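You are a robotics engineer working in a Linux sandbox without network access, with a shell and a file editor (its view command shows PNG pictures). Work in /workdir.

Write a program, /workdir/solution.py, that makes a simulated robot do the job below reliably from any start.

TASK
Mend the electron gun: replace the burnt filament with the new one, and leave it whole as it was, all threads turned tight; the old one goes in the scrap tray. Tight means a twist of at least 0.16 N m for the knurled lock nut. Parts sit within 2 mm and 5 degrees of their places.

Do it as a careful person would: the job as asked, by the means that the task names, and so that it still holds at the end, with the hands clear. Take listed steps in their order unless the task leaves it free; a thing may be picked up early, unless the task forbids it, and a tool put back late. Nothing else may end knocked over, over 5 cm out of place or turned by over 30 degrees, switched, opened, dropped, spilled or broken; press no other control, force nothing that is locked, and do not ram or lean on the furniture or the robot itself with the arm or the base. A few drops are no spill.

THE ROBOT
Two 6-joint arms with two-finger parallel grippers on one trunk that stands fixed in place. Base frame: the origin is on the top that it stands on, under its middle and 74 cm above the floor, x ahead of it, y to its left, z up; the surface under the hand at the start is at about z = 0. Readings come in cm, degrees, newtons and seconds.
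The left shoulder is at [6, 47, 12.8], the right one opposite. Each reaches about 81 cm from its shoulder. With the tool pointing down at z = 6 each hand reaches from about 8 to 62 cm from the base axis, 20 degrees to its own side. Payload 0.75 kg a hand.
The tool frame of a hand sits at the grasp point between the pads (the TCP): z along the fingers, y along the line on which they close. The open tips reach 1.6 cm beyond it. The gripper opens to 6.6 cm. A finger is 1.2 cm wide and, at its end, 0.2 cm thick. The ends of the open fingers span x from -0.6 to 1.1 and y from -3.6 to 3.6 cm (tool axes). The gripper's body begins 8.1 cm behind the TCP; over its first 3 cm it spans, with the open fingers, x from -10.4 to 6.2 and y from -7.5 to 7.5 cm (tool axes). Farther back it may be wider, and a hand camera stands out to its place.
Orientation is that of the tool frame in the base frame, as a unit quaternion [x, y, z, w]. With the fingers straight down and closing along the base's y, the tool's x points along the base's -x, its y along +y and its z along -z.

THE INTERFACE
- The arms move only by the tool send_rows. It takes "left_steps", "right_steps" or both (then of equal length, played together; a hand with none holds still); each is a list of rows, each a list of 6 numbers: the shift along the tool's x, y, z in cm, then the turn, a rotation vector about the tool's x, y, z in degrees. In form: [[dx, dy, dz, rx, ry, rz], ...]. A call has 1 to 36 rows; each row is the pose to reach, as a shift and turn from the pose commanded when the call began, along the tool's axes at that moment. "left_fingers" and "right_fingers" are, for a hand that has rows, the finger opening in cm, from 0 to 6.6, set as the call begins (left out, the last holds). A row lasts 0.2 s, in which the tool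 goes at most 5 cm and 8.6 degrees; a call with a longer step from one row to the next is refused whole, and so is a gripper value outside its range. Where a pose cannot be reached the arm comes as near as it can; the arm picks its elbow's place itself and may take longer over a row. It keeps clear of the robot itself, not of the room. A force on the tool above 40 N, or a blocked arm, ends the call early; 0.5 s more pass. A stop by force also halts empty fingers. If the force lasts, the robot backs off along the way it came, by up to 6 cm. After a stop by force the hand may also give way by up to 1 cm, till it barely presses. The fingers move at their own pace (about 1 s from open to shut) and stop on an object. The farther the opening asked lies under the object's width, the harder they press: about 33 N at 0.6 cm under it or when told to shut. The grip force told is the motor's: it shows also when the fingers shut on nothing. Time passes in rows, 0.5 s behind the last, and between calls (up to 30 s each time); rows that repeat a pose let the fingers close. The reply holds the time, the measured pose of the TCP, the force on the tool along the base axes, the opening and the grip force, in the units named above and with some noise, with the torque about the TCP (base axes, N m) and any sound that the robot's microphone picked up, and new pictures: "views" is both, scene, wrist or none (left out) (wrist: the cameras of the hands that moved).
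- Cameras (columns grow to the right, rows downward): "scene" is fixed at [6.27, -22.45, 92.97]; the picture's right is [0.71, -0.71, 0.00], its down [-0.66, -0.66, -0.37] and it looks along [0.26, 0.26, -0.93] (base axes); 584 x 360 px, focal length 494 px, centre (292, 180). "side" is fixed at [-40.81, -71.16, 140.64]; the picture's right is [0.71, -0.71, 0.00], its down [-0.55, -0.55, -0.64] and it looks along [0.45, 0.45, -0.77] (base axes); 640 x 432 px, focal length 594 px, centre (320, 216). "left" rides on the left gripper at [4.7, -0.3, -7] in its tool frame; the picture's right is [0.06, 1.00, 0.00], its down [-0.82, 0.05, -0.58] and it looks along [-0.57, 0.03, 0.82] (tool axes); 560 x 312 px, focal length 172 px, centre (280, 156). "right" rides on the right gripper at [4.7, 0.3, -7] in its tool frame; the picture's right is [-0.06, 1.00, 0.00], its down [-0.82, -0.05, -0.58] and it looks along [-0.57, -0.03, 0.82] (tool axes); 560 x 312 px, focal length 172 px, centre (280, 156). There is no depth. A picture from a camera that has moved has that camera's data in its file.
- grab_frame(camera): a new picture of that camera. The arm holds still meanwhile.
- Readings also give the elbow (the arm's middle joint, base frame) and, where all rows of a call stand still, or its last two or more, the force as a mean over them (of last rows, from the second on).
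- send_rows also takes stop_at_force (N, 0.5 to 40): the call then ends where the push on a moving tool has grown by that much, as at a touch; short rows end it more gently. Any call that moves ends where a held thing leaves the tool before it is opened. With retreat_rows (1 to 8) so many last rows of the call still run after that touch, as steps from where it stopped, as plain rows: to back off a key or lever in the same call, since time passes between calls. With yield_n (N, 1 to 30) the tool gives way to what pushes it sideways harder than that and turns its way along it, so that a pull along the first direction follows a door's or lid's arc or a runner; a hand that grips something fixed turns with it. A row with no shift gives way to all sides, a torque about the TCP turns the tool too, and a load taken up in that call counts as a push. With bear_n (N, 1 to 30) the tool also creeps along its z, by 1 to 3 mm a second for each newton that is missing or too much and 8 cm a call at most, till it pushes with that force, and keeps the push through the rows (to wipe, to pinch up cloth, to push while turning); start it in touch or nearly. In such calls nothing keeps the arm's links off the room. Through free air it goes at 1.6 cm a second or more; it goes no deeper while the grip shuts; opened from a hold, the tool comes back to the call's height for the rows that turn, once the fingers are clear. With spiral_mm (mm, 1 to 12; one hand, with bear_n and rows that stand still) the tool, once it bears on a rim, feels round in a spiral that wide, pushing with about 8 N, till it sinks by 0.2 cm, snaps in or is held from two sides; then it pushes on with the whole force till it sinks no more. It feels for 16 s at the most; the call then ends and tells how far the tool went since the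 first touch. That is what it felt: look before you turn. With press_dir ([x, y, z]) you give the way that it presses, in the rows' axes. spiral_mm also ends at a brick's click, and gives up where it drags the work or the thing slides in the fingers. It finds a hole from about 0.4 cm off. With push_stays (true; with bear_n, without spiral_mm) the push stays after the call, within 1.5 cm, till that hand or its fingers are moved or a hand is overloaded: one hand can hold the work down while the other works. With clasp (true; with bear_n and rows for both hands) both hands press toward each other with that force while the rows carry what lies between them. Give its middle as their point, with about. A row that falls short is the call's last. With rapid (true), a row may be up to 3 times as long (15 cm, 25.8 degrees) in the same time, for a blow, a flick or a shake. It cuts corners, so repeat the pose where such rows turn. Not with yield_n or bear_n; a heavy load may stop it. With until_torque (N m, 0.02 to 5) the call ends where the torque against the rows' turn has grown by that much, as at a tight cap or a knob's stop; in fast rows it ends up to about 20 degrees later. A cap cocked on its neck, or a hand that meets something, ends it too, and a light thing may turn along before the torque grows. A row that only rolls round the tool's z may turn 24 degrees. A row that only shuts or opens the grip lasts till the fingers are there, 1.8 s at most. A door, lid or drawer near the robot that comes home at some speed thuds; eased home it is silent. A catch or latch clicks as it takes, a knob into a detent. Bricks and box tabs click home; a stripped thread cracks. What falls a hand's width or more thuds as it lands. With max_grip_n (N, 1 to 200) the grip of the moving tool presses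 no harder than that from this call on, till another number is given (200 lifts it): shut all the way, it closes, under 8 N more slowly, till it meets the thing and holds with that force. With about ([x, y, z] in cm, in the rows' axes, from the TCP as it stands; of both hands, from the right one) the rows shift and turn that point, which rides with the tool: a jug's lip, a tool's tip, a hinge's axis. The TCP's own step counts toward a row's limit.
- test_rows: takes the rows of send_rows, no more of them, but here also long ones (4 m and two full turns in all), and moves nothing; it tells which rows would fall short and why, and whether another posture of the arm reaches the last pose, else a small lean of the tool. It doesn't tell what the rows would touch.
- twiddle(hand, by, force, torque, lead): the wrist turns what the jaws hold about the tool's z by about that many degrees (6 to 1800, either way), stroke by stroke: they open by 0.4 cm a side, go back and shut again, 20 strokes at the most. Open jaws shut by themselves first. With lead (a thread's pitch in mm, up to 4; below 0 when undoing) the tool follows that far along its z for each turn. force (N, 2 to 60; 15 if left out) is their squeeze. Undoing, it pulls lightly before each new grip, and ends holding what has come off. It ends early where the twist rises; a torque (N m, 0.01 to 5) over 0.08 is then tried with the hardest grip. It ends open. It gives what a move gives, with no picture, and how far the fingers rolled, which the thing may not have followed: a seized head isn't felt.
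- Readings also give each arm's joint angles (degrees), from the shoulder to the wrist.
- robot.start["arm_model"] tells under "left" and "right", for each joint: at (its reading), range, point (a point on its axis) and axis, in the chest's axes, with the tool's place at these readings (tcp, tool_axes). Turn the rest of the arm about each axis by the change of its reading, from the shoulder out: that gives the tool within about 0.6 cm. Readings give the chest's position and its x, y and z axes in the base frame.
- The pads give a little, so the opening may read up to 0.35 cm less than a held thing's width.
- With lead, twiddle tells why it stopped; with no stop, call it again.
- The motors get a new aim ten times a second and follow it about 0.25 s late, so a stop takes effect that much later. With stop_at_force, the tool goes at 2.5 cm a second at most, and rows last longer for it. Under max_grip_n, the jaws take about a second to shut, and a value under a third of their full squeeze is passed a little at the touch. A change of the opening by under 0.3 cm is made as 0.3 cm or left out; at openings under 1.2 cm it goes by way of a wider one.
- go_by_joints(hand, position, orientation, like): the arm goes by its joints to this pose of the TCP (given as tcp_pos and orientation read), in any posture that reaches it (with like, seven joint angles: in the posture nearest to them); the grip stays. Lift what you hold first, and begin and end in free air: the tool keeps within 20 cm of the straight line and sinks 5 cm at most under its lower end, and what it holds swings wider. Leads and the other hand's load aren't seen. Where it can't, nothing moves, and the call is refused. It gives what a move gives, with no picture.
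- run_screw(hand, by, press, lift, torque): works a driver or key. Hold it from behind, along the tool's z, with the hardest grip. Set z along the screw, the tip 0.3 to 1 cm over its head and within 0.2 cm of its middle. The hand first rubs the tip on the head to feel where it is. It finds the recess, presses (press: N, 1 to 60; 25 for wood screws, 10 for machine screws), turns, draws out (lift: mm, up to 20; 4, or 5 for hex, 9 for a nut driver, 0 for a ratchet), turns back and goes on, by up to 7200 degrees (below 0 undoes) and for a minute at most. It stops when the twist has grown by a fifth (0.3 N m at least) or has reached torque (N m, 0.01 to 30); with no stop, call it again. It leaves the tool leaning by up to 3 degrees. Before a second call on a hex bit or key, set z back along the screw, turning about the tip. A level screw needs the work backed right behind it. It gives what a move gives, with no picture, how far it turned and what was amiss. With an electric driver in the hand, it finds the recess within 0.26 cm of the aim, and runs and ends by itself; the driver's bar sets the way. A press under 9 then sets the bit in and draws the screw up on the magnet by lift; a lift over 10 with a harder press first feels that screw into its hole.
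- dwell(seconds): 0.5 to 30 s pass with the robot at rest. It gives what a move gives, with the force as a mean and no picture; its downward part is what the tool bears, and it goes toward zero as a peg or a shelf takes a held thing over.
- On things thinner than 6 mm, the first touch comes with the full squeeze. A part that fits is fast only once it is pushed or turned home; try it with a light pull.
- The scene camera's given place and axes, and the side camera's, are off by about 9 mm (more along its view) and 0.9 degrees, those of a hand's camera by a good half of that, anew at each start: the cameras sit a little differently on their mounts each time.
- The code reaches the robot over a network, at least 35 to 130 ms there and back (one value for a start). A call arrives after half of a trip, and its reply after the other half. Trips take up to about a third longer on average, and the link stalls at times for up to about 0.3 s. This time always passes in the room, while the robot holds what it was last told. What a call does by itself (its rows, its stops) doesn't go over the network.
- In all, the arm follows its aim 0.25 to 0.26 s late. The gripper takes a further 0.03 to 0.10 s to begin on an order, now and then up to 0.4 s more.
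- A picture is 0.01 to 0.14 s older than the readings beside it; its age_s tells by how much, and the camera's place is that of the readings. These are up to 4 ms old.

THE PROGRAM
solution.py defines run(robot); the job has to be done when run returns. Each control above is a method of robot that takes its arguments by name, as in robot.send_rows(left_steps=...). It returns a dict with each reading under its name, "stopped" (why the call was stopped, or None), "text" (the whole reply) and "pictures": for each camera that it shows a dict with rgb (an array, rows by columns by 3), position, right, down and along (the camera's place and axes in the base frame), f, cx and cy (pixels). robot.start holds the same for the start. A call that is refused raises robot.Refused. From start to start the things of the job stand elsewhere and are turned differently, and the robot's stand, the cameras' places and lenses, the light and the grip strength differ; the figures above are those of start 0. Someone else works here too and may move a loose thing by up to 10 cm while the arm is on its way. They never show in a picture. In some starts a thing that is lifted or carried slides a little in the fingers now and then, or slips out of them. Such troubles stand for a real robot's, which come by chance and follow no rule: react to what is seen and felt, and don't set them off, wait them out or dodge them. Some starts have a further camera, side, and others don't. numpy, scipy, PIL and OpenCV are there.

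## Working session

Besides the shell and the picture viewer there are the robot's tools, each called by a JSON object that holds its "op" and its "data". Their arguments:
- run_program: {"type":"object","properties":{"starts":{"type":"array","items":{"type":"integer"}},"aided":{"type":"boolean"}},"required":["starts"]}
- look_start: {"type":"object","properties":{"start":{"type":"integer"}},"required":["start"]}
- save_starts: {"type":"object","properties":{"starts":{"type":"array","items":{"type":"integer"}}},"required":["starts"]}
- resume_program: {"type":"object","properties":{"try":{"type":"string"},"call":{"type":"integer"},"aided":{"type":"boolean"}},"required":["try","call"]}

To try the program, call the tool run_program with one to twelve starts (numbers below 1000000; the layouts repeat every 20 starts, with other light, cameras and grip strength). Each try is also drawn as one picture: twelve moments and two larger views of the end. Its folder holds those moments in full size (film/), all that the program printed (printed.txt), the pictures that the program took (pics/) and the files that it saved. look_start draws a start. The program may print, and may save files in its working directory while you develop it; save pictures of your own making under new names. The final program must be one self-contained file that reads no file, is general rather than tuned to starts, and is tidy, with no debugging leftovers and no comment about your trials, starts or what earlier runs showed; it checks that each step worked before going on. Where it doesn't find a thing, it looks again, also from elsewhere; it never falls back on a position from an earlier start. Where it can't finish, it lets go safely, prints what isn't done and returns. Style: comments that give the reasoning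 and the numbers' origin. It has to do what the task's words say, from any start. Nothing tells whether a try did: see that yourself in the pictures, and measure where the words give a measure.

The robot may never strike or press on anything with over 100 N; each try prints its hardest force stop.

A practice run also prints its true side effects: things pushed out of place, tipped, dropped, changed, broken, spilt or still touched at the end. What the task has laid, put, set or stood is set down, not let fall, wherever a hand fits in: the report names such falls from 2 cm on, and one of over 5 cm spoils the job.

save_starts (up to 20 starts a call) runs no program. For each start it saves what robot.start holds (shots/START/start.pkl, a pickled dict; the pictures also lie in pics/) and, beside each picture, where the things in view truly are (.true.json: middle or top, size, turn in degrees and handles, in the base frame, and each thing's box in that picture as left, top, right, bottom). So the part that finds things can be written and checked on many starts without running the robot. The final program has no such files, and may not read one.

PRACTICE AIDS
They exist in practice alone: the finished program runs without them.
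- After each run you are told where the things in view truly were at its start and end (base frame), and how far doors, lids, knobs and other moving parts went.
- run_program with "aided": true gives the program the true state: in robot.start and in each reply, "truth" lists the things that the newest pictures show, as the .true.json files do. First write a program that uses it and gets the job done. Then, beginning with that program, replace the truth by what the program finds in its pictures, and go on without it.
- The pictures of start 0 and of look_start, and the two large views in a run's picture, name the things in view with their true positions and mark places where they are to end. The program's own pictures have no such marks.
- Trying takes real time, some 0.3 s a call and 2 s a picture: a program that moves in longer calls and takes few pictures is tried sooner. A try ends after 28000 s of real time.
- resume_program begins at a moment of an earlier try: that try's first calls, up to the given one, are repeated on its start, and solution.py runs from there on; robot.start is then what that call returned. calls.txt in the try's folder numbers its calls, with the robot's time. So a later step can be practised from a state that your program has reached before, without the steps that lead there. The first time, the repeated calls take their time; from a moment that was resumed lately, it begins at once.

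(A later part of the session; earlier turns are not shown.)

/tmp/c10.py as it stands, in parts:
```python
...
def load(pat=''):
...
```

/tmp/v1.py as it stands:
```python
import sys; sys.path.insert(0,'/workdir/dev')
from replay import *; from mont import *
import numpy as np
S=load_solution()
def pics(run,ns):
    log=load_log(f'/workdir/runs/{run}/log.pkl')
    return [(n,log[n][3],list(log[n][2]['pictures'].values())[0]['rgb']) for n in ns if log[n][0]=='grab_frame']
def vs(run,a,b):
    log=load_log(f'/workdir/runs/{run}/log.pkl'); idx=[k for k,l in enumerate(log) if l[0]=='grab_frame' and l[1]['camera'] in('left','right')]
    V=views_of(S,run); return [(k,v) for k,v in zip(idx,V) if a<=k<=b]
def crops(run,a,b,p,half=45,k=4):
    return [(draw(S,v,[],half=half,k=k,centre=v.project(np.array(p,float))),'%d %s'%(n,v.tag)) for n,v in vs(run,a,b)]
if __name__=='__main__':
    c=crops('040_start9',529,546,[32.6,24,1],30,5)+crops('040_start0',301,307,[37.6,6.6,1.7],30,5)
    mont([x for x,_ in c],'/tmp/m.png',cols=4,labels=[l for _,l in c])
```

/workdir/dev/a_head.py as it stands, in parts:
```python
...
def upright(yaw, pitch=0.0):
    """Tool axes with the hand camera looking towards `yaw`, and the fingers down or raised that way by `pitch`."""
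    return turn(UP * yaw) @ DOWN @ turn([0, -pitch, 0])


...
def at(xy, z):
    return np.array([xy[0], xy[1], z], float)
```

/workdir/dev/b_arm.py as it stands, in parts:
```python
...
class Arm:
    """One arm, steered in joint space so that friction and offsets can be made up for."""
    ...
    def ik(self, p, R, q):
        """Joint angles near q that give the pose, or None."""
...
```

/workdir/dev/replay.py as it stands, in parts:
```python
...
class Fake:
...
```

```bash
cd /workdir
ls runs/*/log.pkl | wc -l; for s in 50 58 59; do echo "=== $s"; awk '/DROP|HITCH/{f=1} f' runs/044_start$s/notes.txt | grep -v "^[0-9]*:        " | cut -c1-210 | head -60; done
```

```text
55
=== 50
263: DROP collar with its spacer [1.52 -6.76 12.81] 0
263:   T filament [20.3, -0.1, 2.5] y96.0 t0; collar [24.2, -7.5, 1.0] y72.0 t180; spacer [24.2, -7.5, 0.3] y79.0 t180; cap [17.1, -8.3, 1.2] y-87.0 t0; cap [17.1, -18.7, 1.1] y-90.0 t0; nut [25.7, -18.9, 0.9] 
263: HITCH test drop
269: on gun? collar with its spacer [-0.10 -0.00 0.43] 0.00 -0.00 0.35 False [(0, 0.35), (0, 0.29), (3, 0.37)]
269:   tumbled None
276: examined collar with its spacer [24.03 -2.53] [(0, 0.11, -98), 0] None
285: examined collar with its spacer [23.96 -7.86] [(0, 0.62, 73), 3] None
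295: examined collar with its spacer [26.00 17.34] [(0, 0.25, -51), 0] None
308: examined collar with its spacer [27.83 18.64] [(0, 0.2, -64), 0] None
317: examined collar with its spacer [22.77 -5.72] [(0, 0.66, 88), (0, 0.67, 89), 3] None
330: examined collar with its spacer [24.28 -5.71] [(0, 0.4, 1), (0, 0.67, 85), 3] None
330: HITCH the collar with its spacer was not found
337: on gun? copper spacer [-0.08 0.00 -0.09] 0.00 0.03 0.27 False [(0, 0.27), (0, 0.27), (4, 0.3)]
337:   tumbled None
346: examined copper spacer [24.11 -8.19] [(0, 0.43, 10), 3] None
355: examined copper spacer [26.69 18.43] [(0, 0.2, -67), 0] None
368: examined copper spacer [26.68 21.63] [(0, 0.16, -80), 0] p [28.46 22.56  1.52] t92 y-124 s0.45 e20
370: pre copper spacer [0.06 -0.03 -0.00] -124.48 0.40 yaw -30 False
371: HITCH something is in the way of the left hand
379: examined copper spacer [28.24 22.70] [(0, 0.14, -89), 0] p [28.4  23.25  1.73] t86 y63 s0.46 e21
381: pre copper spacer [-0.33 -0.79 -0.00] 63.29 0.23 yaw 50 False
381: HITCH the copper spacer is no longer where it was
389: examined copper spacer [28.64 23.13] [(0, 0.18, -73), 0] p [28.75 22.7   1.47] t91 y-123 s0.49 e32
391: pre copper spacer [-0.14 -0.23 -0.00] -123.27 0.52 yaw -90 False
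397: gripped copper spacer miss [-0.05 -0.06 0.10] w 0.22 in hand [-0.09 0.16 1.08] [-88.33 -26.97 26.08] -0.56 0.32
401: SLID? [0.01 -0.14 0.00] 0.31 0.32
401: hold [0.01 0.07 1.10] [-88.15 -26.52 26.51] -0.53 0.31
401: park [24.10 27.84] -0.00 0 1.00 1.00
403: SLID? [-0.07 -0.05 0.00] 0.28 0.31
403: hold [-0.11 -0.27 1.32] [-91.02 -34.29 18.84] -0.52 0.41
403: park [12.10 21.84] -0.00 0 1.00 1.00
403: HITCH there is no free place for the copper spacer
405: hold [-0.13 -0.29 1.32] [-91.03 -34.30 18.83] -0.55 0.34
405: park [24.10 27.84] -0.00 0 1.00 1.00
407: hold [-0.16 -0.33 1.32] [-91.07 -34.37 18.77] -0.57 0.40
407: park [12.10 21.84] -0.00 0 0.98 1.00
407: HITCH there is no free place for the copper spacer
409: SLID? [0.06 0.01 0.00] 0.28 0.40
409: hold [-0.50 -0.61 1.30] [-92.10 -37.93 15.12] -0.59 0.48
409: park [24.10 27.84] -0.00 0 1.00 1.00
411: SLID? [-0.13 -0.02 -0.00] 0.46 0.48
411: hold [-0.55 -0.63 1.28] [-92.36 -38.80 14.23] -0.60 0.35
411: park [12.10 21.84] -0.00 0 0.99 1.00
411: HITCH there is no free place for the copper spacer
413: SLID? [-0.08 0.01 -0.00] 0.50 0.35
413: hold [-0.88 -0.17 1.28] [-92.36 -38.80 14.23] -0.60 0.00
413: park [24.10 27.84] -0.00 0 1.00 1.00
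415: hold [-0.88 -0.17 1.28] [-92.36 -38.80 14.23] -0.60 0.00
415: park [12.10 21.84] -0.00 0 0.99 1.00
415: HITCH there is no free place for the copper spacer
417: hold [-0.88 -0.17 1.28] [-92.36 -38.80 14.23] -0.60 0.00
417: park [24.10 27.84] -0.00 0 1.00 1.00
419: hold [-0.88 -0.17 1.28] [-92.36 -38.80 14.23] -0.60 0.00
419: park [12.10 21.84] -0.00 0 1.00 1.00
419: HITCH there is no free place for the copper spacer
421: hold [-0.88 -0.17 1.28] [-92.36 -38.80 14.23] -0.60 0.00
421: park [24.10 27.84] -0.00 0 1.00 1.00
423: hold [-0.88 -0.17 1.28] [-92.36 -38.80 14.23] -0.60 0.00
423: park [12.10 21.84] -0.00 0 0.99 1.00
423: HITCH there is no free place for the copper spacer
=== 58
260: HITCH the part left the right hand
266: on gun? collar with its spacer [-0.02 0.07 0.28] 0.00 0.01 0.37 False [(0, 0.37), (0, 0.36), (4, 0.4)]
266:   tumbled None
273: examined collar with its spacer [18.99 -7.23] [(0, 0.09, -96), 0] None
282: examined collar with its spacer [19.98 -13.43] [(0, 0.22, -60), 3] None
289: examined collar with its spacer [38.87 -24.54] [(0, 0.26, -48), (0, 0.25, -48), 3] None
308: examined collar with its spacer [20.68 -12.29] [(0, 0.29, -34), (0, 0.3, -32), 3] None
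312: HITCH the collar with its spacer was not found
319: on gun? copper spacer [-0.01 0.07 -0.07] 0.00 0.03 0.30 False [(0, 0.3), (0, 0.3), (4, 0.33)]
319:   tumbled None
328: examined copper spacer [20.37 -13.44] [(0, 0.85, 150), 3] p [ 2.043e+01 -1.372e+01  2.000e-02] t1 y103 s0.85 e150
330: pre copper spacer [0.01 0.01 0.00] 103.07 0.77 yaw -0 False
336: gripped copper spacer miss [0.01 -0.02 -0.02] w 3.26 in hand [-0.04 0.02 1.63] [0.85 -0.13 -103.11] 0.25 0.80
340: hold [-0.06 0.02 1.63] [0.67 -0.00 -103.11] 0.45 0.81
340: park [19.05 -15.03] -0.00 0 0.98 0.00
343: hold [-0.05 0.03 1.64] [0.94 -0.16 -103.10] 0.23 0.79
354: set copper spacer 0.00 True [0.03 0.01 0.00] 0.84/0.04/2.3 0.75/0.10/1.3 0.49/-0.01/1.6 0.36/0.02/1.8 0.24/0.04/1.4 0.13/0.08/1.3 0.01/0.11/1.6 0.01/0.26/4.8 0.00/0.41/7.9
363: on gun? centring collar [-0.06 0.07 0.85] 0.00 -0.03 0.26 False [(0, 0.26), (0, 0.17), (2, 0.27)]
363:   tumbled None
372: examined centring collar [39.17 -24.55] [(0, 0.28, -50), (0, 0.27, -55), 3] p [ 37.73 -24.67   1.54] t90 y99 s0.59 e85
374: pre centring collar [0.01 0.02 0.01] 99.44 0.61 yaw -180 False
380: gripped centring collar miss [-0.10 0.11 -0.01] w 3.26 in hand [-0.45 0.13 1.07] [-72.59 -61.28 62.70] -0.22 0.55
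385: hold [-0.44 0.14 1.07] [-72.61 -61.31 62.68] -0.21 0.60
385: park [5.55 -18.03] -90.00 -35.00 0.95 0.00
385: HITCH the right arm cannot reach [  5.5 -18.    5.9]
387: hold [-0.43 0.14 1.06] [-72.63 -61.34 62.66] -0.20 0.57
387: park [5.55 -18.03] -90.00 -35.00 0.95 0.00
387: HITCH the right arm cannot reach [  5.5 -18.    5.9]
389: hold [-0.43 0.15 1.06] [-72.66 -61.37 62.63] -0.24 0.57
389: park [5.55 -18.03] -90.00 -35.00 0.98 0.00
389: HITCH the right arm cannot reach [  5.5 -18.    5.9]
391: hold [-0.42 0.15 1.05] [-72.64 -61.35 62.64] -0.24 0.55
391: park [5.55 -18.03] -90.00 -35.00 0.98 0.00
391: HITCH the right arm cannot reach [  5.5 -18.    5.9]
393: hold [-0.42 0.15 1.05] [-72.72 -61.44 62.58] -0.24 0.57
393: park [5.55 -18.03] -90.00 -35.00 0.98 0.00
393: HITCH the right arm cannot reach [  5.5 -18.    5.9]
395: hold [-0.42 0.15 1.04] [-72.76 -61.49 62.55] -0.23 0.56
395: park [5.55 -18.03] -90.00 -35.00 0.98 0.00
395: HITCH the right arm cannot reach [  5.5 -18.    5.9]
397: hold [-0.42 0.14 1.04] [-72.79 -61.53 62.52] -0.22 0.59
397: park [5.55 -18.03] -90.00 -35.00 0.98 0.00
397: HITCH the right arm cannot reach [  5.5 -18.    5.9]
399: hold [-0.42 0.14 1.03] [-72.82 -61.56 62.50] -0.23 0.57
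399: park [5.55 -18.03] -90.00 -35.00 0.98 0.00
399: HITCH the right arm cannot reach [  5.5 -18.    5.9]
401: hold [-0.41 0.14 1.03] [-72.85 -61.60 62.47] -0.24 0.55
401: park [5.55 -18.03] -90.00 -35.00 0.98 0.00
=== 59
114: DROP dust cap [-2.04 -8.31 11.40] 0
114:   T filament [22.1, 5.1, 2.5] y-36.0 t0; cap [18.0, -0.5, 8.5] y-90.0 t0; cap [17.3, -12.8, 1.1] y-91.0 t0; nut [18.0, -0.5, 7.3] y-90.0 t0;
114: HITCH test drop
120: on gun? dust cap [-0.06 0.06 -0.39] 0.00 0.02 0.51 False [(0, 0.51), (0, 0.5), (1, 0.49)]
120:   tumbled None
128: examined dust cap [16.33 -8.79] [(0, 0.09, -76), (0, 0.72, 83), 1] p [ 17.54 -12.87  -0.19] t3 y-103 s0.84 e116
131: pre dust cap [-0.00 0.09 0.00] -103.46 0.91 yaw -0 False
137: gripped dust cap miss [-0.08 0.18 -0.09] w 4.60 in hand [-0.09 0.00 1.76] [-0.27 -0.15 103.24] 0.00 0.91
140: hold [-0.07 0.00 1.77] [-0.16 -0.06 103.24] -0.25 0.85
140: park [12.27 -24.03] -0.00 0 1.00 0.00
142: hold [-0.08 -0.01 1.77] [-0.11 -0.13 103.24] -0.17 0.90
153: set dust cap 0.00 True [0.24 0.17 0.01] 0.80/0.03/-1.1 0.56/-0.05/1.5 0.41/-0.06/1.9 0.26/-0.06/-0.5 0.14/-0.03/2.8 0.03/0.01/3.1 0.03/0.16/7.0 0.01/0.29/9.9 0.01/0.44/18.0
156: == take off the lock nut
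159: park [21.27 -24.03] -0.00 0.00 1.00 0.00
163: on gun? lock nut [-0.01 0.01 0.04] 0.00 0.01 0.77 True [(0, 0.77), (0, 0.77), (1, 0.78)]
166: pre lock nut [0.02 -0.01 0.01] 0.01 0.75 yaw -67 False
172: gripped lock nut miss [-0.01 0.10 -0.10] w 5.24 in hand [-0.21 -0.03 1.76] [0.95 -0.76 -66.73] -0.43 0.66
179: unscrew 0 [0.22 0.06 8.23] [-0.01 -11.80 -0.00 -13.40 -0.00 -14.70]
182: regrip [-0.06 0.17 8.23] 5.24 [-0.33 -2.52 0.89]
187: unscrew 1 [0.20 0.06 8.26] [0.02 -12.00 0.01 -13.10 0.02 -14.20]
190: regrip [-0.07 0.14 8.21] 5.26 [-0.09 2.06 1.26]
196: unscrew 2 [0.18 0.05 8.26] [0.01 -12.60 0.02 -13.50 0.10 -13.70 0.12 -14.70]
199: regrip [-0.11 0.26 8.12] 5.24 [0.09 0.62 0.08]
204: unscrew 3 [0.25 0.10 8.15] [0.00 -9.00 0.00 -10.40 -0.00 -11.30]
208: regrip [0.02 0.00 8.37] 5.30 [-0.03 -1.23 0.62]
213: unscrew 4 [0.01 0.00 8.43] [-0.00 -10.70 -0.01 -13.80 -0.00 -16.60]
216: regrip [-0.12 0.27 8.39] 5.26 [-0.38 -1.06 0.14]
220: unscrew 5 [0.27 0.15 8.45] [0.04 -3.60 0.27 -5.20 0.33 -4.90]
225: SLID? [-0.18 0.00 -0.05] 0.94 0.66
225: hold [-0.35 -0.02 1.66] [0.67 -0.73 -66.73] -0.27 0.97
237: set lock nut 0.00 True [-0.15 0.22 0.00] 0.76/-0.02/0.5 0.76/0.13/0.4 0.55/0.07/0.2 0.44/0.11/2.3 0.19/0.01/-0.8 0.04/0.01/1.6 0.04/0.16/4.4 0.01/0.29/6.3 0.01/0.43/13.3 0.00/0.57/15.4
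240: == take off the grid cap
244: park [12.27 -13.53] -0.00 0.00 1.00 0.00
248: on gun? grid cap [0.02 0.03 0.02] 0.00 0.11 0.78 True [(0, 0.78), (0, 0.78), (1, 0.74)]
250: pre grid cap [-0.00 -0.01 -0.00] 0.11 0.72 yaw -0 False
256: gripped grid cap miss [-0.09 0.12 -0.09] w 3.91 in hand [-0.13 -0.00 2.17] [0.21 -0.13 -0.03] -0.03 0.87
262: DROP grid cap [-0.43 -0.68 13.31] 0
262:   T filament [22.1, 5.1, 2.5] y-36.0 t0; collar [18.0, -0.6, 8.0] y-90.0 t0; spacer [17.9, -0.6, 8.7] y-90.0 t0; cap [11.1, -15.7, 1.2] y-81.0 t0; cap [12.4, -23.8, 1.1] y-90.0 t0; nut [20.9, -23.7, 0.9] y
262: HITCH test drop
268: on gun? grid cap [-0.34 0.29 0.31] 0.00 0.03 0.35 True [(0, 0.35), (0, 0.33), (9, 0.34)]
268:   tumbled None
274: examined grid cap [17.73 -1.23] [(0, 0.62, 14), 0] p [17.71 -1.26  0.98] t0 y-0 s0.62 e13
277: pre grid cap [0.01 -0.01 0.00] -0.00 0.52 yaw 50 False
278: HITCH something is in the way of the right hand
287: examined grid cap [17.71 -1.26] [(0, 0.51, 6), 0] p [18.19 -1.55  1.51] t20 y-152 s0.51 e8
290: pre grid cap [-0.46 0.10 -0.00] -151.77 0.35 yaw 10 False
290: HITCH the grid cap is no longer where it was
299: examined grid cap [17.78 -1.42] [(0, 0.54, 9), 0] p [17.79 -1.31  0.98] t0 y-0 s0.54 e8
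302: pre grid cap [0.06 -0.02 0.00] -0.00 0.61 yaw 80 False
303: HITCH something is in the way of the right hand
312: examined grid cap [17.79 -1.31] [(0, 0.55, 10), 0] p [17.11 -0.72  2.48] t27 y55 s0.52 e10
315: pre grid cap [0.52 -0.63 -0.00] 54.52 0.48 yaw 110 False
316: HITCH something is in the way of the right hand
317: HITCH the right arm was stopped: stopped in row 1 (right hand): the force on the tool passed its limit at 49 N (the readings are from after the stop); the commanded pose is now the measured one
326: examined grid cap [17.49 -1.18] [(0, 0.5, 6), 0] p [17.73 -1.26  1.27] t8 y-153 s0.53 e10
329: pre grid cap [-0.20 0.17 -0.00] -152.81 0.50 yaw -30 False
330: HITCH the right arm was stopped: stopped in row 12 (right hand): the force on the tool passed its limit at 47 N (the readings are from after the stop); the commanded pose is now the measured one
340: examined grid cap [17.55 -1.24] [(0, 0.49, 5), 0] p [18.75 -1.27  3.03] t54 y-69 s0.53 e8
343: pre grid cap [0.00 0.00 0.00] -68.81 0.00 yaw -140 False
343: HITCH the grid cap is no longer where it was
```

```bash
cd /workdir; for s in 55; do echo "=== $s"; awk '/DROP lock/{f=1} f' runs/044_start$s/notes.txt | grep -v "^[0-9]*:        " | cut -c1-190 | head -50; done; grep -h -A1 "DROP" runs/044_start4*/notes.txt | cut -c1-250
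```

```text
=== 55
555: DROP lock nut [2.26 -0.03 13.17] 0
555:   T filament [23.0, -0.5, 7.9] y-90.0 t0; collar [23.0, -0.4, 8.0] y-89.0 t0; spacer [23.0, -0.4, 8.7] y-89.0 t0; cap [22.9, -0.4, 8.5] y-90.0 t0; cap [17.4, -24.0, 1.1] y-90.0 t0; nut 
555: HITCH test drop
561: on gun? lock nut [-0.02 0.06 1.02] 0.00 0.05 0.37 False [(0, 0.37), (0, 0.3), (3, 0.44)]
561:   tumbled None
567: examined lock nut [25.32 -0.73] [(9, 0.69, 24), 0] None
581: examined lock nut [37.12 10.15] [(0, 0.23, -52), 0] p [38.72 11.54  3.59] t110 y-96 s0.56 e45
585: pre lock nut [-0.23 -0.08 -0.00] -96.37 0.31 yaw 170 True
585: HITCH the lock nut is no longer where it was
595: on gun? grid cap [-0.04 0.05 0.01] 0.00 -0.02 0.69 True [(0, 0.69), (0, 0.68), (2, 0.73)]
595:   T filament [23.0, -0.5, 7.9] y-90.0 t0; cap [22.9, -0.4, 8.5] y-90.0 t0; nut [-112.8, -61.8, -73.1] y-51.0 t180;
601: examined lock nut [37.89 11.63] [(0, 0.19, -52), 0] None
615: examined lock nut [37.13 10.17] [(0, 0.24, -50), 0] p [38.86 11.49  2.96] t113 y-97 s0.50 e28
617: pre lock nut [-0.65 -0.12 -0.00] -96.63 0.18 yaw -130 False
617: HITCH the lock nut is no longer where it was
623: examined lock nut [38.05 11.59] [(0, 0.2, -60), 0] None
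637: examined lock nut [37.06 10.18] [(0, 0.24, -49), 0] p [38.84 11.49  2.95] t113 y-97 s0.51 e32
639: pre lock nut [-0.42 -0.58 -0.00] -96.67 0.24 yaw 80 False
639: HITCH the lock nut is no longer where it was
645: examined lock nut [38.03 11.58] [(0, 0.19, -64), 0] None
659: examined lock nut [37.09 10.19] [(0, 0.21, -58), 0] None
665: HITCH the lock nut was not found
672: on gun? lock nut [0.06 0.04 0.86] 0.00 -0.02 0.35 False [(0, 0.35), (0, 0.27), (3, 0.39)]
672:   tumbled None
686: examined lock nut [37.12 10.19] [(0, 0.24, -47), 0] None
692: HITCH the lock nut was not found
699: on gun? lock nut [-0.00 0.05 0.96] 0.00 0.02 0.36 False [(0, 0.36), (0, 0.36), (4, 0.41)]
699:   tumbled None
713: examined lock nut [37.20 10.11] [(0, 0.22, -54), 0] p [38.88 11.46  2.87] t113 y-97 s0.49 e24
713: HITCH the left arm cannot reach [37.6 12.   7.7]
719: examined lock nut [38.07 11.56] [(0, 0.2, -62), 0] p [38.63 11.78  3.18] t112 y-96 s0.53 e52
721: pre lock nut [-0.37 -0.18 0.00] -96.32 0.24 yaw -160 False
721: HITCH the lock nut is no longer where it was
728: examined lock nut [37.81 11.87] [(0, 0.18, -54), 0] None
742: examined lock nut [37.17 10.02] [(0, 0.21, -59), 0] None
748: HITCH the lock nut was not found
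756: on gun? lock nut [-0.01 0.05 1.02] 0.00 0.04 0.39 False [(0, 0.39), (0, 0.37), (2, 0.39)]
756:   tumbled None
770: examined lock nut [37.10 10.13] [(0, 0.23, -53), 0] p [38.86 11.5   2.91] t113 y-97 s0.51 e31
773: pre lock nut [-0.46 -0.17 -0.00] -96.71 0.25 yaw 110 True
773: HITCH the lock nut is no longer where it was
352: DROP new filament [1.38 -0.39 11.37] 0
352:   T filament [18.5, -0.7, 8.5] y83.0 t33; collar [21.1, -13.4, 0.8] y-90.0 t0; spacer [21.1, -13.4, 1.4] y-90.0 t0; cap [12.4, -13.6, 1.2] y-90.0 t0; cap [12.4, -23.9, 1.1] y-90.0 t0; nut [21.3, -23.6, 0.9] y-124.0 t0; filament [36.3, 16.6, 1.9]
--
432: DROP collar with its spacer [3.28 -6.69 12.32] 0
432:   T filament [18.0, -0.5, 7.9] y91.0 t0; collar [21.7, -7.8, 1.4] y-91.0 t24; spacer [20.4, -19.1, 0.3] y79.0 t0; cap [12.4, -13.6, 1.2] y-90.0 t0; cap [12.4, -23.9, 1.1] y-90.0 t0; nut [21.3, -23.6, 0.9] y-124.0 t0; filament [36.3, 16.6, 1.9] y
--
103: DROP dust cap [-2.97 -11.43 8.72] 0
103:   T filament [16.3, -6.2, 1.3] y-43.0 t33; cap [23.0, 4.4, 8.5] y-90.0 t0; cap [22.4, -9.0, 1.1] y-53.0 t0; nut [23.0, 4.5, 7.3] y-90.0 t0;
--
209: DROP lock nut [2.72 -21.40 6.40] 0
209:   T filament [16.3, -6.2, 1.3] y-43.0 t33; cap [16.7, -18.8, 1.1] y-53.0 t0; nut [27.3, -14.2, 2.7] y176.0 t90;
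--
651: DROP dust cap [0.38 -11.04 9.74] 0
651:   T filament [23.0, -0.5, 7.9] y-91.0 t0; collar [23.0, -0.5, 8.0] y-91.0 t0; spacer [23.0, -0.5, 8.7] y-91.0 t0; cap [23.0, -0.5, 8.5] y-91.0 t0; cap [23.9, -10.7, 1.1] y-104.0 t0; nut [23.0, -0.5, 7.3] y-122.0 t0; filament [36.2, 12.0, 1.9] y-
--
466: DROP grid cap [-3.59 -9.97 9.47] 0
466:   T filament [23.0, 4.5, 7.9] y-89.0 t0; collar [23.0, 4.6, 8.0] y-89.0 t0; spacer [23.0, 4.6, 8.7] y-87.0 t0; cap [19.0, -2.7, 1.9] y-84.0 t19; cap [17.2, -19.1, 1.1] y-90.0 t0; nut [26.0, -18.6, 0.9] y-106.0 t0; filament [33.5, 20.9, 1.9] y-89
```

```bash
cd /workdir; echo examined; grep -h -E "examined .* p \[" runs/04[2-4]_*/notes.txt | sed -E 's/^[0-9]+: examined ([a-z ]+) \[.* (t[0-9]+) y[-0-9]+ s([0-9.]+) e(-?[0-9]+)/\4 \3 \2 \1/' | sort -n | head -32 | tr '\n' ';'; echo; echo pre; grep -H -E "^[0-9]+: pre " runs/04[2-4]_*/notes.txt runs/038*/notes.txt| sed -E 's/runs\/(.*)\/notes.txt:[0-9]+: pre ([a-z ]+) \[.*\] [-0-9.]+ ([0-9.]+) .*/\3 \2 \1/' | sort -n | head -30 | tr '\n' ';'; echo; echo gripped;  grep -H -E "gripped " runs/04[0-4]_*/notes.txt runs/038*/notes.txt | grep -v -E "042_start30|038_start18" | sed -E 's/runs\/(.*)\/notes.txt:[0-9]+: gripped ([a-z ]+) miss.* ([0-9.]+)$/\3 \2 \1/' | sort -n | head -12 | tr '\n' ';'
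cat > /tmp/q1.py <<'E'
import sys; sys.path.insert(0,'/tmp')
from v1 import *
L=pickle.load(open('/tmp/cal/042_start1.pkl','rb')); a=S.Arm(Fake(L[0][2]),'right'); st=pickle.load(open('runs/044_start58/state.pkl','rb')); a.offset,a.mount_error,a.base=st['arms']['right']
print(a.limits)
R=S.upright(-90,-35)
for z in (1.9,3,4,5,5.9): p=S.at((5.55,-18.03),z); print(z,a.ik(p,R,a.zero+a.offset)-a.offset)
E
echo; python3 /tmp/q1.py; grep -B3 -A12 "part left" runs/044_start4[48]/notes.txt | grep -v ":        " | cut -c22-200
```

```text
examined
8 0.51 t20 grid cap;8 0.53 t54 grid cap;8 0.54 t0 grid cap;8 0.77 t69 grid cap;10 0.52 t27 grid cap;10 0.53 t8 grid cap;11 0.55 t87 grid cap;13 0.62 t0 grid cap;20 0.45 t92 copper spacer;21 0.46 t86 copper spacer;24 0.49 t113 lock nut;28 0.50 t113 lock nut;31 0.51 t113 lock nut;32 0.49 t91 copper spacer;32 0.51 t113 lock nut;45 0.56 t110 lock nut;52 0.53 t112 lock nut;70 0.67 t0 dust cap;72 0.71 t0 dust cap;85 0.59 t90 centring collar;89 0.76 t0 dust cap;102 0.85 t0 new filament;108 0.88 t0 dust cap;116 0.84 t3 dust cap;119 0.86 t0 dust cap;119 0.86 t0 dust cap;121 0.85 t4 dust cap;121 0.86 t0 dust cap;122 0.86 t0 dust cap;122 0.86 t0 dust cap;122 0.86 t0 dust cap;123 0.71 t0 new filament;
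pre
0.00 grid cap 044_start59;0.00 grid cap 044_start59;0.00 lock nut 038_start9;0.00 new filament 038_start4;0.02 new filament 038_start8;0.18 lock nut 044_start55;0.23 copper spacer 044_start50;0.24 lock nut 044_start55;0.24 lock nut 044_start55;0.25 lock nut 044_start55;0.27 grid cap 038_start13;0.31 lock nut 044_start55;0.32 grid cap 038_start13;0.32 grid cap 038_start13;0.34 grid cap 038_start13;0.35 grid cap 044_start59;0.40 copper spacer 044_start50;0.42 centring collar 038_start17;0.48 grid cap 044_start59;0.50 grid cap 044_start59;0.52 copper spacer 044_start50;0.52 grid cap 044_start59;0.58 lock nut 042_start30;0.60 grid cap 044_start59;0.60 lock nut 038_start18;0.60 lock nut 038_start18;0.61 centring collar 044_start58;0.61 grid cap 044_start59;0.61 lock nut 038_start18;0.61 lock nut 038_start18;
gripped
0.32 copper spacer 044_start50;0.36 lock nut 040_start6;0.41 centring collar 038_start17;0.47 dust cap 041_start1;0.47 new filament 041_start12;0.49 lock nut 040_start6;0.49 new filament 041_start12;0.49 new filament 041_start12;0.50 collar with its spacer 041_start12;0.51 dust cap 041_start5;0.51 new filament 041_start12;0.53 new filament 041_start12;
[[-175.  175.]
 [-104.   70.]
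 [   2.  178.]
 [-175.  175.]
 [-105.  126.]
 [-175.  175.]]
1.9 [ 90.93  -9.42 156.12  27.74  -3.54 155.59]
3 [ 90.9  -12.34 155.41 -23.75   0.5  207.03]
4 [ 90.91 -14.84 154.66  -7.46   3.62 190.73]
5 [ 90.92 -17.18 153.82  -3.69   6.77 186.93]
5.9 [ 90.92 -19.15 152.99  -2.14   9.56 185.36]
s.txt-504: examined copper spacer [20.57 -19.24] [(0, 0.87, 152), 3] p [ 20.46 -19.22   0.04] t0 y0 s0.87 e151
s.txt-507: pre copper spacer [0.01 0.01 0.01] 0.21 0.79 yaw -40 False
s.txt-511: gripped copper spacer miss [-0.02 0.04 -0.05] w 3.28 in hand [-0.06 0.01 1.62] [0.39 -1.43 -40.71] -0.01 0.74
s.txt:512: HITCH the part left the right hand
s.txt-518: on gun? centring collar [0.42 0.27 0.50] 0.00 -0.00 0.16 False [(0, 0.16), (0, 0.15), (14, 0.17)]
s.txt-518:   tumbled None
s.txt-518:   T filament [18.0, -0.5, 7.9] y91.0 t0;
s.txt-522: on gun? centring collar [0.35 0.53 0.03] 0.00 0.00 0.16 False [(0, 0.16), (0, 0.14), (9, 0.19)]
s.txt-522:   tumbled None
s.txt-531: examined centring collar [22.04 -7.81] [(23, 0.81, 168), 3] p [21.95 -7.61  0.71] t23 y0 s0.81 e167
s.txt-534: pre centring collar [-0.00 0.00 0.01] 0.06 0.82 yaw 90 False
s.txt-538: gripped centring collar miss [0.02 0.03 -0.01] w 3.32 in hand [-0.15 0.00 1.81] [-17.50 -17.10 88.99] 0.03 0.93
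s.txt-542: hold [-0.14 0.01 1.81] [-17.47 -17.02 89.00] -0.25 0.80
s.txt-542: park [6.29 -18.07] -0.00 -22.05 0.93 0.00
s.txt-544: hold [-0.14 0.01 1.80] [-17.50 -17.05 89.00] -0.06 0.96
s.txt-556: set centring collar 0.00 True [0.13 0.06 -0.01] 0.91/0.03/1.6 0.77/0.04/2.3 0.57/-0.01/0.9 0.49/0.06/2.7 0.31/0.03/0.5 0.23/0.10/1.2 0.04/0.06/3.6 0.02/0.19/5.2 -0.01/0

s.txt-146: unscrew 0 [0.06 0.01 8.29] [0.01 -13.10 0.01 -14.10 0.04 -14.90]
s.txt-149: regrip [-0.00 0.08 8.26] 5.24 [-0.14 -0.85 -0.13]
s.txt-155: unscrew 1 [0.09 0.00 8.31] [0.01 -8.80 0.02 -10.80 0.18 -9.80 0.21 -14.90 0.22 -18.80]
s.txt:156: HITCH the part left the right hand
s.txt-163: on gun? lock nut [0.04 -0.00 0.21] 0.00 0.08 0.81 True [(0, 0.81), (0, 0.81), (1, 0.78)]
s.txt-166: pre lock nut [0.02 -0.04 0.02] 0.08 0.73 yaw -69 False
s.txt-172: gripped lock nut miss [0.02 0.11 0.04] w 5.18 in hand [-0.10 0.04 1.58] [0.23 -0.62 -68.66] -0.21 0.67
s.txt-179: unscrew 0 [0.06 0.03 8.09] [0.03 -12.90 0.03 -14.70 0.02 -16.00]
s.txt-183: regrip [-0.01 0.02 8.17] 5.18 [-1.77 -5.44 -0.61]
s.txt-188: unscrew 1 [0.06 0.01 8.23] [0.01 -4.50 0.01 -12.30 0.01 -13.90]
s.txt-191: regrip [0.02 -0.01 8.21] 5.18 [2.18 5.99 2.85]
s.txt-196: unscrew 2 [-0.02 -0.02 8.26] [0.01 -3.30 0.01 -6.90 0.01 -8.90]
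s.txt-199: regrip [0.01 -0.00 8.27] 5.18 [0.35 1.21 0.16]
s.txt-201: unscrew 3 [0.01 -0.06 8.33] [0.49 -5.00]
s.txt-205: hold [-0.06 0.00 1.56] [0.40 -0.88 -68.66] -0.22 0.92
s.txt-205: park [26.25 -19.31] -0.00 0 1.00 0.00
```

```bash
cd /workdir; ls; ls -la dev; wc -l dev/*.py; cat dev/mk.sh; cat /tmp/sub.py
```

```text
dev
pics
runs
shots
solution.py
start0
total 176
drwxr-xr-x 3 agent agent  4096 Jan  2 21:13 .
drwxr-xr-x 7 agent agent  4096 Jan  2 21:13 ..
-rw-r--r-- 1 agent agent  1600 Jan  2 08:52 a_head.py
-rw-r--r-- 1 agent agent 13933 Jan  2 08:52 b_arm.py
-rwxr-xr-x 1 agent agent   124 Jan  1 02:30 build.sh
-rw-r--r-- 1 agent agent  6905 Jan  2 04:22 c_view.py
-rw-r--r-- 1 agent agent  8957 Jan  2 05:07 d_shape.py
-rw-r--r-- 1 agent agent  3679 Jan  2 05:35 e_parts.py
-rw-r--r-- 1 agent agent  7178 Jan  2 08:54 f_calib.py
-rw-r--r-- 1 agent agent 14155 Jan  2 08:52 g_room.py
-rw-r--r-- 1 agent agent 41167 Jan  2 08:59 h_job.py
-rw-r--r-- 1 agent agent  1740 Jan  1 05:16 holdcheck.py
-rw-r--r-- 1 agent agent   942 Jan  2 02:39 k_run.py
-rw-r--r-- 1 agent agent   814 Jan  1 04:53 log.py
-rwxr-xr-x 1 agent agent   312 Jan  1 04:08 mk.sh
-rw-r--r-- 1 agent agent  1552 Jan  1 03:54 mont.py
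drwxr-xr-x 2 agent agent  4096 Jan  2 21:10 old
-rw-r--r-- 1 agent agent  1982 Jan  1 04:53 replay.py
-rw-r--r-- 1 agent agent  1532 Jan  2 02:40 t_drop.txt
-rw-r--r-- 1 agent agent  2518 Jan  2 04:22 t_drop2.txt
-rw-r--r-- 1 agent agent   558 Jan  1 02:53 tags.py
-rw-r--r-- 1 agent agent   724 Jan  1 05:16 trace.py
-rw-r--r-- 1 agent agent  3519 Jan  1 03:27 x_dev.py
-rw-r--r-- 1 agent agent  3234 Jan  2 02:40 y_dbg.py
    63 dev/a_head.py
   279 dev/b_arm.py
   140 dev/c_view.py
   172 dev/d_shape.py
    66 dev/e_parts.py
   138 dev/f_calib.py
   254 dev/g_room.py
   819 dev/h_job.py
    26 dev/holdcheck.py
    21 dev/k_run.py
    20 dev/log.py
    27 dev/mont.py
    30 dev/replay.py
     7 dev/tags.py
    13 dev/trace.py
    50 dev/x_dev.py
    58 dev/y_dbg.py
  2183 total
#!/bin/bash
# dev build of the real program (with logging); mk.sh final strips the debugging lines
cd /workdir
if [ "$1" = final ]; then cat dev/[a-k]_*.py | grep -v '#D$' > solution.py; else cat dev/[a-k]_*.py dev/log.py dev/y_dbg.py $1 > solution.py; fi
python3 -m py_compile solution.py && rm -rf __pycache__
def sub(f,*pairs):
    s=open('/workdir/dev/'+f).read()
    for a,b in pairs:
        assert s.count(a)==1,(f,a,s.count(a))
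        s=s.replace(a,b)
    open('/workdir/dev/'+f,'w').write(s)
```

```bash
cd /workdir/dev; cat a_head.py b_arm.py
```

```text
import contextlib
import itertools

import cv2
import numpy as np
from scipy import ndimage
from scipy.optimize import least_squares
from scipy.spatial.transform import Rotation

UP = np.array([0.0, 0.0, 1.0])
DOWN = np.diag([-1.0, 1.0, -1.0])   # tool axes with the fingers down, closing along y
TIP = 1.6                           # the fingertips reach this far beyond the TCP
OPEN = 6.6                          # the widest opening


class Trouble(Exception):
    """A step did not work."""


class Dropped(Trouble):
    """The held part left the fingers."""


class Unreachable(Trouble):
    """The arm cannot get to a pose; nothing has moved."""


def turn(rotvec):
    """Rotation matrix of a rotation vector in degrees."""
    return cv2.Rodrigues(np.radians(np.asarray(rotvec, float)))[0]


def angles(matrix):
    """Rotation vector, in degrees, of a rotation matrix."""
    return Rotation.from_matrix(matrix).as_rotvec(degrees=True)


def upright(yaw, pitch=0.0):
    """Tool axes with the hand camera looking towards `yaw`, and the fingers down or raised that way by `pitch`."""
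    return turn(UP * yaw) @ DOWN @ turn([0, -pitch, 0])


def heading(R):
    """The yaw of tool axes, as `upright` takes it."""
    return np.degrees(np.arctan2(-R[0, 1], R[1, 1]))


def pitched(R):
    """Whether the fingers are well off the vertical."""
    return R[2, 2] > -0.96


def unit(v):
    return v / np.linalg.norm(v, axis=-1, keepdims=True)


def wrap(angle, period=360.0):
    return (angle + period / 2) % period - period / 2


def at(xy, z):
    return np.array([xy[0], xy[1], z], float)


# ------------------------------------------------------------------ the arms

class Arm:
    """One arm, steered in joint space so that friction and offsets can be made up for."""

    JOINTS = [0, 1, 3, 4, 5, 6]     # the third of the seven readings is a dummy
    # A joint trails its aim by this many degrees while it slides (friction over stiffness).
    SLACK = np.array([0.23, 0.58, 0.42, 0.15, 0.12, 0.25])
    # The joints' travel in an approach: well over their slack, and nearly straight down.
    STROKE = np.array([0.8, 1.2, 1.4, 0.8, -2.6, 1.2])

    def __init__(self, robot, side):
        self.robot, self.side = robot, side
        self.sign = 1 if side == "right" else -1
        model = robot.start["arm_model"][side]
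        chest = at((0, 0), robot.start["chest position"][2])
        self.zero = np.array(model["at"])[self.JOINTS]
        self.limits = np.array(model["range"])[self.JOINTS]
        self.axes = unit(np.array(model["axis"])[self.JOINTS])
        self.points = np.array(model["point"])[self.JOINTS] + chest
        self.home = np.array(model["tcp"]) + chest, Rotation.from_matrix(np.array(model["tool_axes"]).T).as_matrix()
        self.leftward = -np.sign(self.axes[5] @ self.home[1][:, 2])     # the last joint's sense, from above
        self.gripped = 0.0                      # the opening at which the fingers took what they hold
        self.offset = np.zeros(6)               # true joint angle minus its reading
        self.base = np.zeros(3)                 # how far the shoulder is from where it is told
        self.take(robot.start)
        self.aim = self.q.copy()                # the commanded pose, as joint angles
        self.bias = np.zeros(6)                 # aim minus angle at which a joint feels no pull
        self.trim = np.zeros(6)                 # what the last approaches fell short by
        picture = robot.start["pictures"][side]
        p, R = self.home
        self.mount = R.T @ (picture["position"] - p), R.T @ camera_axes(picture)
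        self.mount_error = np.zeros(6)          # the camera's shift and turn, in tool axes

    def fk(self, q, jacobian=False):
        R, t, lines = np.eye(3), self.base, []
        for axis, point, angle in zip(self.axes, self.points, q - self.zero):
            lines.append((R @ axis, R @ point + t))
            step = turn(axis * angle)
            t = t + R @ (point - step @ point)
            R = R @ step
        p = R @ self.home[0] + t
        if not jacobian:
            return p, R @ self.home[1]
        axes, points = np.array(lines).transpose(1, 0, 2)
        return p, R @ self.home[1], np.vstack([np.radians(np.cross(axes, p - points)).T, axes.T])

    def ik(self, p, R, q):
        """Joint angles near q that give the pose, or None."""
        q = np.array(q, float)
        for _ in range(40):
            here, axes, J = self.fk(q, True)
            miss = np.r_[p - here, angles(R @ axes.T)]
            if np.abs(miss).max() < 1e-3:
                return q
            step = np.linalg.solve(J.T @ J + 1e-6 * np.eye(6), J.T @ miss)
            q += step / max(1.0, np.abs(step).max() / 15)
        return None

    def take(self, reply):
        """Keep a reply's readings. The TCP is told more finely than the joints, so it sets q."""
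        self.reply = reply
        q = np.array(reply[self.side + "_joint angles"])[self.JOINTS]
        p, R, J = self.fk(q, True)
        self.q = q + np.linalg.solve(J[:3].T @ J[:3] + 0.1 * np.eye(6),
                                     J[:3].T @ (self.base + reply[self.side + "_tcp_pos"] - p))
        self.force = np.array(reply.get(self.side + "_mean force", reply[self.side + "_force"]))
        self.torque = np.array(reply[self.side + "_ft_torque"])
        self.width = reply[self.side + "_width"]

    @property
    def pose(self):
        """Where the tool truly is."""
        return self.fk(self.q + self.offset)

    @property
    def wound(self):
        """How far the wrist is turned to the left, as seen from above."""
        return self.leftward * self.q[5]

    def solve(self, p, R, seed=None):
        """Joint readings at which the tool truly has this pose, or None if out of reach."""
        q = self.ik(p, R, (self.q if seed is None else seed) + self.offset)
        if q is None:
            return None
        q = q - self.offset
        q[5] = wrap(q[5])
        # Below 22 degrees the elbow is nearly stretched and the rows start to fall short.
        if q[2] < 22 or (q < self.limits[:, 0] + 3).any() or (q > self.limits[:, 1] - 3).any():
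            return None
        return q

    def reachable(self, p, R):
        """The place p, drawn in towards the shoulder as far as is needed to reach it at ease."""
        inward = unit(at(self.points[1] - p, 0))
        for by in np.arange(0, 10, 0.5):
            q = self.solve(p + by * inward, R)
            if q is not None and q[2] > 27:
                return p + by * inward
        return p

    def send(self, aims, fingers=None, **options):
        """Play commanded joint angles as rows. False if a stop that the options ask for ended them."""
        for first in range(0, len(aims), 36):
            p0, R0 = self.fk(self.aim)
            batch = aims[first:first + 36]
            rows = [np.r_[R0.T @ (p - p0), angles(R0.T @ R)].tolist() for p, R in map(self.fk, batch)]
            call = {self.side + "_steps": rows, **options}
            if fingers is not None and first == 0:
                call[self.side + "_fingers"], self.gripped = float(min(fingers, OPEN)), 0.0
            try:
                self.take(self.robot.send_rows(**call))
            except self.robot.Refused as refusal:
                raise Trouble(f"a move of the {self.side} arm was refused: {refusal}") from None
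            self.aim = np.array(batch[-1])
            why = self.reply["stopped"] or ("out of reach" if "out of reach" in self.reply["text"] else "")
            if why:
                # After a stop the robot takes the measured pose as the commanded one.
                self.aim, self.bias, self.trim = self.q.copy(), np.zeros(6), np.zeros(6)
            if "left the tool" in why or self.width < self.gripped - 0.6:
                self.gripped = 0.0
                raise Dropped(f"the part left the {self.side} hand")
            if why and not options:
                raise Trouble(f"the {self.side} arm was stopped: {why}")
            if why:
                return False
        return True

    def track(self, path, fingers=None):
        """Lead the joints along a path: each aim runs ahead by the slack of the way it moves."""
        start, lead, aims = self.q, self.aim - self.q, []
        way = np.zeros(6)
        for k, q in enumerate(path):
            ahead = path[min(k + 2, len(path) - 1)] - (path[k - 1] if k else start)
            way = np.where(np.abs(ahead) > 0.05, np.sign(ahead), way)
            new = self.bias + way * self.SLACK
            if k == 0 and np.abs(new - lead).max() > 0.5:
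                aims.append(start + lead + 0.8 * (new - lead))      # take up the slack first
            aims.append(q + new)
        self.send(aims + aims[-1:], fingers)
        slid = np.abs(path[-1] - path[max(0, len(path) - 5)]) > 0.4
        self.bias += slid * 0.5 * np.clip(path[-1] - self.q, -0.5, 0.5)

    def line(self, p, R, step=2.5, level=lambda point: -np.inf):
        """Joint path of a straight move that eases out, which makes its end repeatable.

        `level` gives the least height at each place on the way.
        """
        goal, (p0, R0) = self.solve(p, R), self.pose
        if goal is None:
            raise Unreachable(f"the {self.side} arm cannot reach {np.round(p, 1)}")
        # The roll is counted on the last joint, so that it goes the way that has room.
        roll = goal[5] - self.q[5]
        unrolled = self.fk(np.r_[goal[:5], self.q[5]] + self.offset)[1]
        swing = angles(unrolled @ R0.T)
        length = max(np.linalg.norm(p - p0) / step, (np.linalg.norm(swing) + abs(roll)) / 7)
        speeds = [0.5] + [1.0] * int(np.ceil(length - 2)) + [0.75, 0.5, 0.25, 0.08]
        path, q = [], self.q
        for share in np.cumsum(speeds) / np.sum(speeds):
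            point = p0 + share * (p - p0)
            q = self.ik(at(point, max(point[2], level(point))), turn(swing * share) @ R0, q + self.offset)
            if q is None or q[2] < 16:
                raise Unreachable(f"the {self.side} arm cannot go straight to {np.round(p, 1)}")
            q = q - self.offset
            path.append(q + [0, 0, 0, 0, 0, share * roll])
        return path

    def move(self, p, R=None, fingers=None, **way):
        self.track(self.line(np.asarray(p, float), self.pose[1] if R is None else R, **way), fingers)

    def sinking(self):
        """The turn of the shoulder alone that sinks the tool by 1 cm (and tips it by about a degree)."""
        return -np.eye(6)[1] / self.fk(self.q, True)[2][2, 1]

    def approach(self, p, R, above=0.0, within=0.04, tries=8):
        """Come to rest where the shoulder alone can sink the tool by `above` cm onto a pose.

        Small steps make the joints stick and slip by a millimetre, but the same eased stroke,
        in which every joint slides, ends alike to 0.3 mm. It starts about 2 cm higher, and is
        repeated with the miss taken off until that is small enough.
        """
        goal = self.solve(p, R)
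        if goal is None:
            raise Unreachable(f"the {self.side} arm cannot reach {np.round(p, 1)}")
        start = goal - above * self.sinking()
        slack = self.SLACK * np.sign(self.STROKE)
        for attempt in range(tries):
            back = self.line(*self.fk(start - self.STROKE + self.offset))
            aims = [q + self.bias - slack * min(1, (k + 1) / 2) for k, q in enumerate(back)]
            aims += [start - self.STROKE * s ** 2 + self.bias + slack + self.trim
                     for s in np.r_[np.linspace(1, 0, 10), 0]]
            self.send(aims)
            if self.presses():
                raise Trouble(f"something is in the way of the {self.side} hand")
            self.trim += (0.8 if attempt == 0 else 0.5) * np.clip(start - self.q, -0.7, 0.7)
            miss = self.landing(p[2]) - p
            if np.linalg.norm(miss) < within and abs(self.q[1] - start[1]) < 0.3:
                break
        self.tries = attempt + 1  #D
        return miss

    def presses(self):
        """Whether the tool bears on something. On the way down, friction alone reads up to 5 N."""
        return self.force[2] > 11

    def landing(self, z):
        """Where the shoulder alone would bring the TCP at the height z."""
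        return self.fk(self.q + self.offset + self.sinking() * (self.pose[0][2] - z))[0]

    def roll(self, by, step, **options):
        """Turn the last joint alone, to the left as seen from above."""
        shares = np.linspace(0, 1, int(np.ceil(abs(by) / step)) + 1)[1:]
        return self.send([self.aim + np.eye(6)[5] * self.leftward * by * s for s in shares], **options)

    def shift(self, by, step=0.25):
        """Go on by a short way with the lead of the joints kept as it is."""
        p, R = self.fk(self.aim + self.offset)
        count = int(np.ceil(np.linalg.norm(by) / step)) + 1
        shares = 1 - np.linspace(1, 0, count + 1)[1:] ** 1.5
        self.send([self.ik(p + s * np.asarray(by), R, self.aim + self.offset) - self.offset for s in shares])

    def lower(self, z, step=0.15):
        """Sink till the TCP is at z or something bears it. True if it is borne.

        Only the shoulder moves; friction holds the other joints, so the tool doesn't jitter
        sideways. In free air it sticks and slips. It is borne once it lags 3 mm (6 N) more than
        it did before any slip.
        """
        start, down, sent, lag, free = self.pose[0][2], self.sinking(), 0.0, 0.0, []
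        aim = np.where(down != 0, self.aim, self.q + self.bias)
        self.send([aim] * 2)
        self.log = []  #D
        while self.pose[0][2] > z + 0.03:
            height, sent = self.pose[0][2], sent + step
            self.send([aim + down * (sent - step * share) for share in (0.4, 0, 0)])
            if height - self.pose[0][2] > 0.1:
                free.append(lag)
            lag = sent - (start - self.pose[0][2])
            self.log.append((self.pose[0][2], lag, self.force[2]))  #D
            if lag > 0.3 + min(max(free) if len(free) > 1 else 0.25, 0.35):
                return True
        return False

    def tug(self):
        """Pull upward, lightly. True if the held thing comes along.

        A free tool lags up to 4 mm behind its aim; at 6 mm it pulls with some 15 N.
        """
        (p, R), start, aim = self.pose, self.q, self.aim
        way = self.ik(p + UP, R, start + self.offset) - self.offset - start
        lead = self.bias + np.sign(way) * self.SLACK * (np.abs(way) > 0.2)
        self.log = []  #D
        for by in np.arange(0.3, 1.0, 0.15):
            self.send([start + lead + way * (by - less) for less in (0.15, 0.05, 0, 0)])
            rise = self.pose[0][2] - p[2]
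            self.log += [rise, self.force[2]]  #D
            if rise > 0.3 or by - rise > 0.55:
                break
        if rise < 0.2:
            self.send([aim] * 2)
        return rise >= 0.2

    def relax(self):
        """Take the lead off all joints, so that the hand neither pushes nor pulls."""
        self.send([self.q + self.bias] * 2)

    def fingers(self, opening):
        self.send([self.aim] * 2, fingers=opening)

    def shut(self, least, most):
        """Shut the fingers. True if they hold something of such a width; the pads give by up to 0.35 cm."""
        self.fingers(0)
        self.gripped = self.width if least - 0.4 < self.width < most + 0.25 else 0.0
        return self.gripped > 0

    def look(self):
        return HandView(self.robot.grab_frame(camera=self.side)["pictures"][self.side], self)
```

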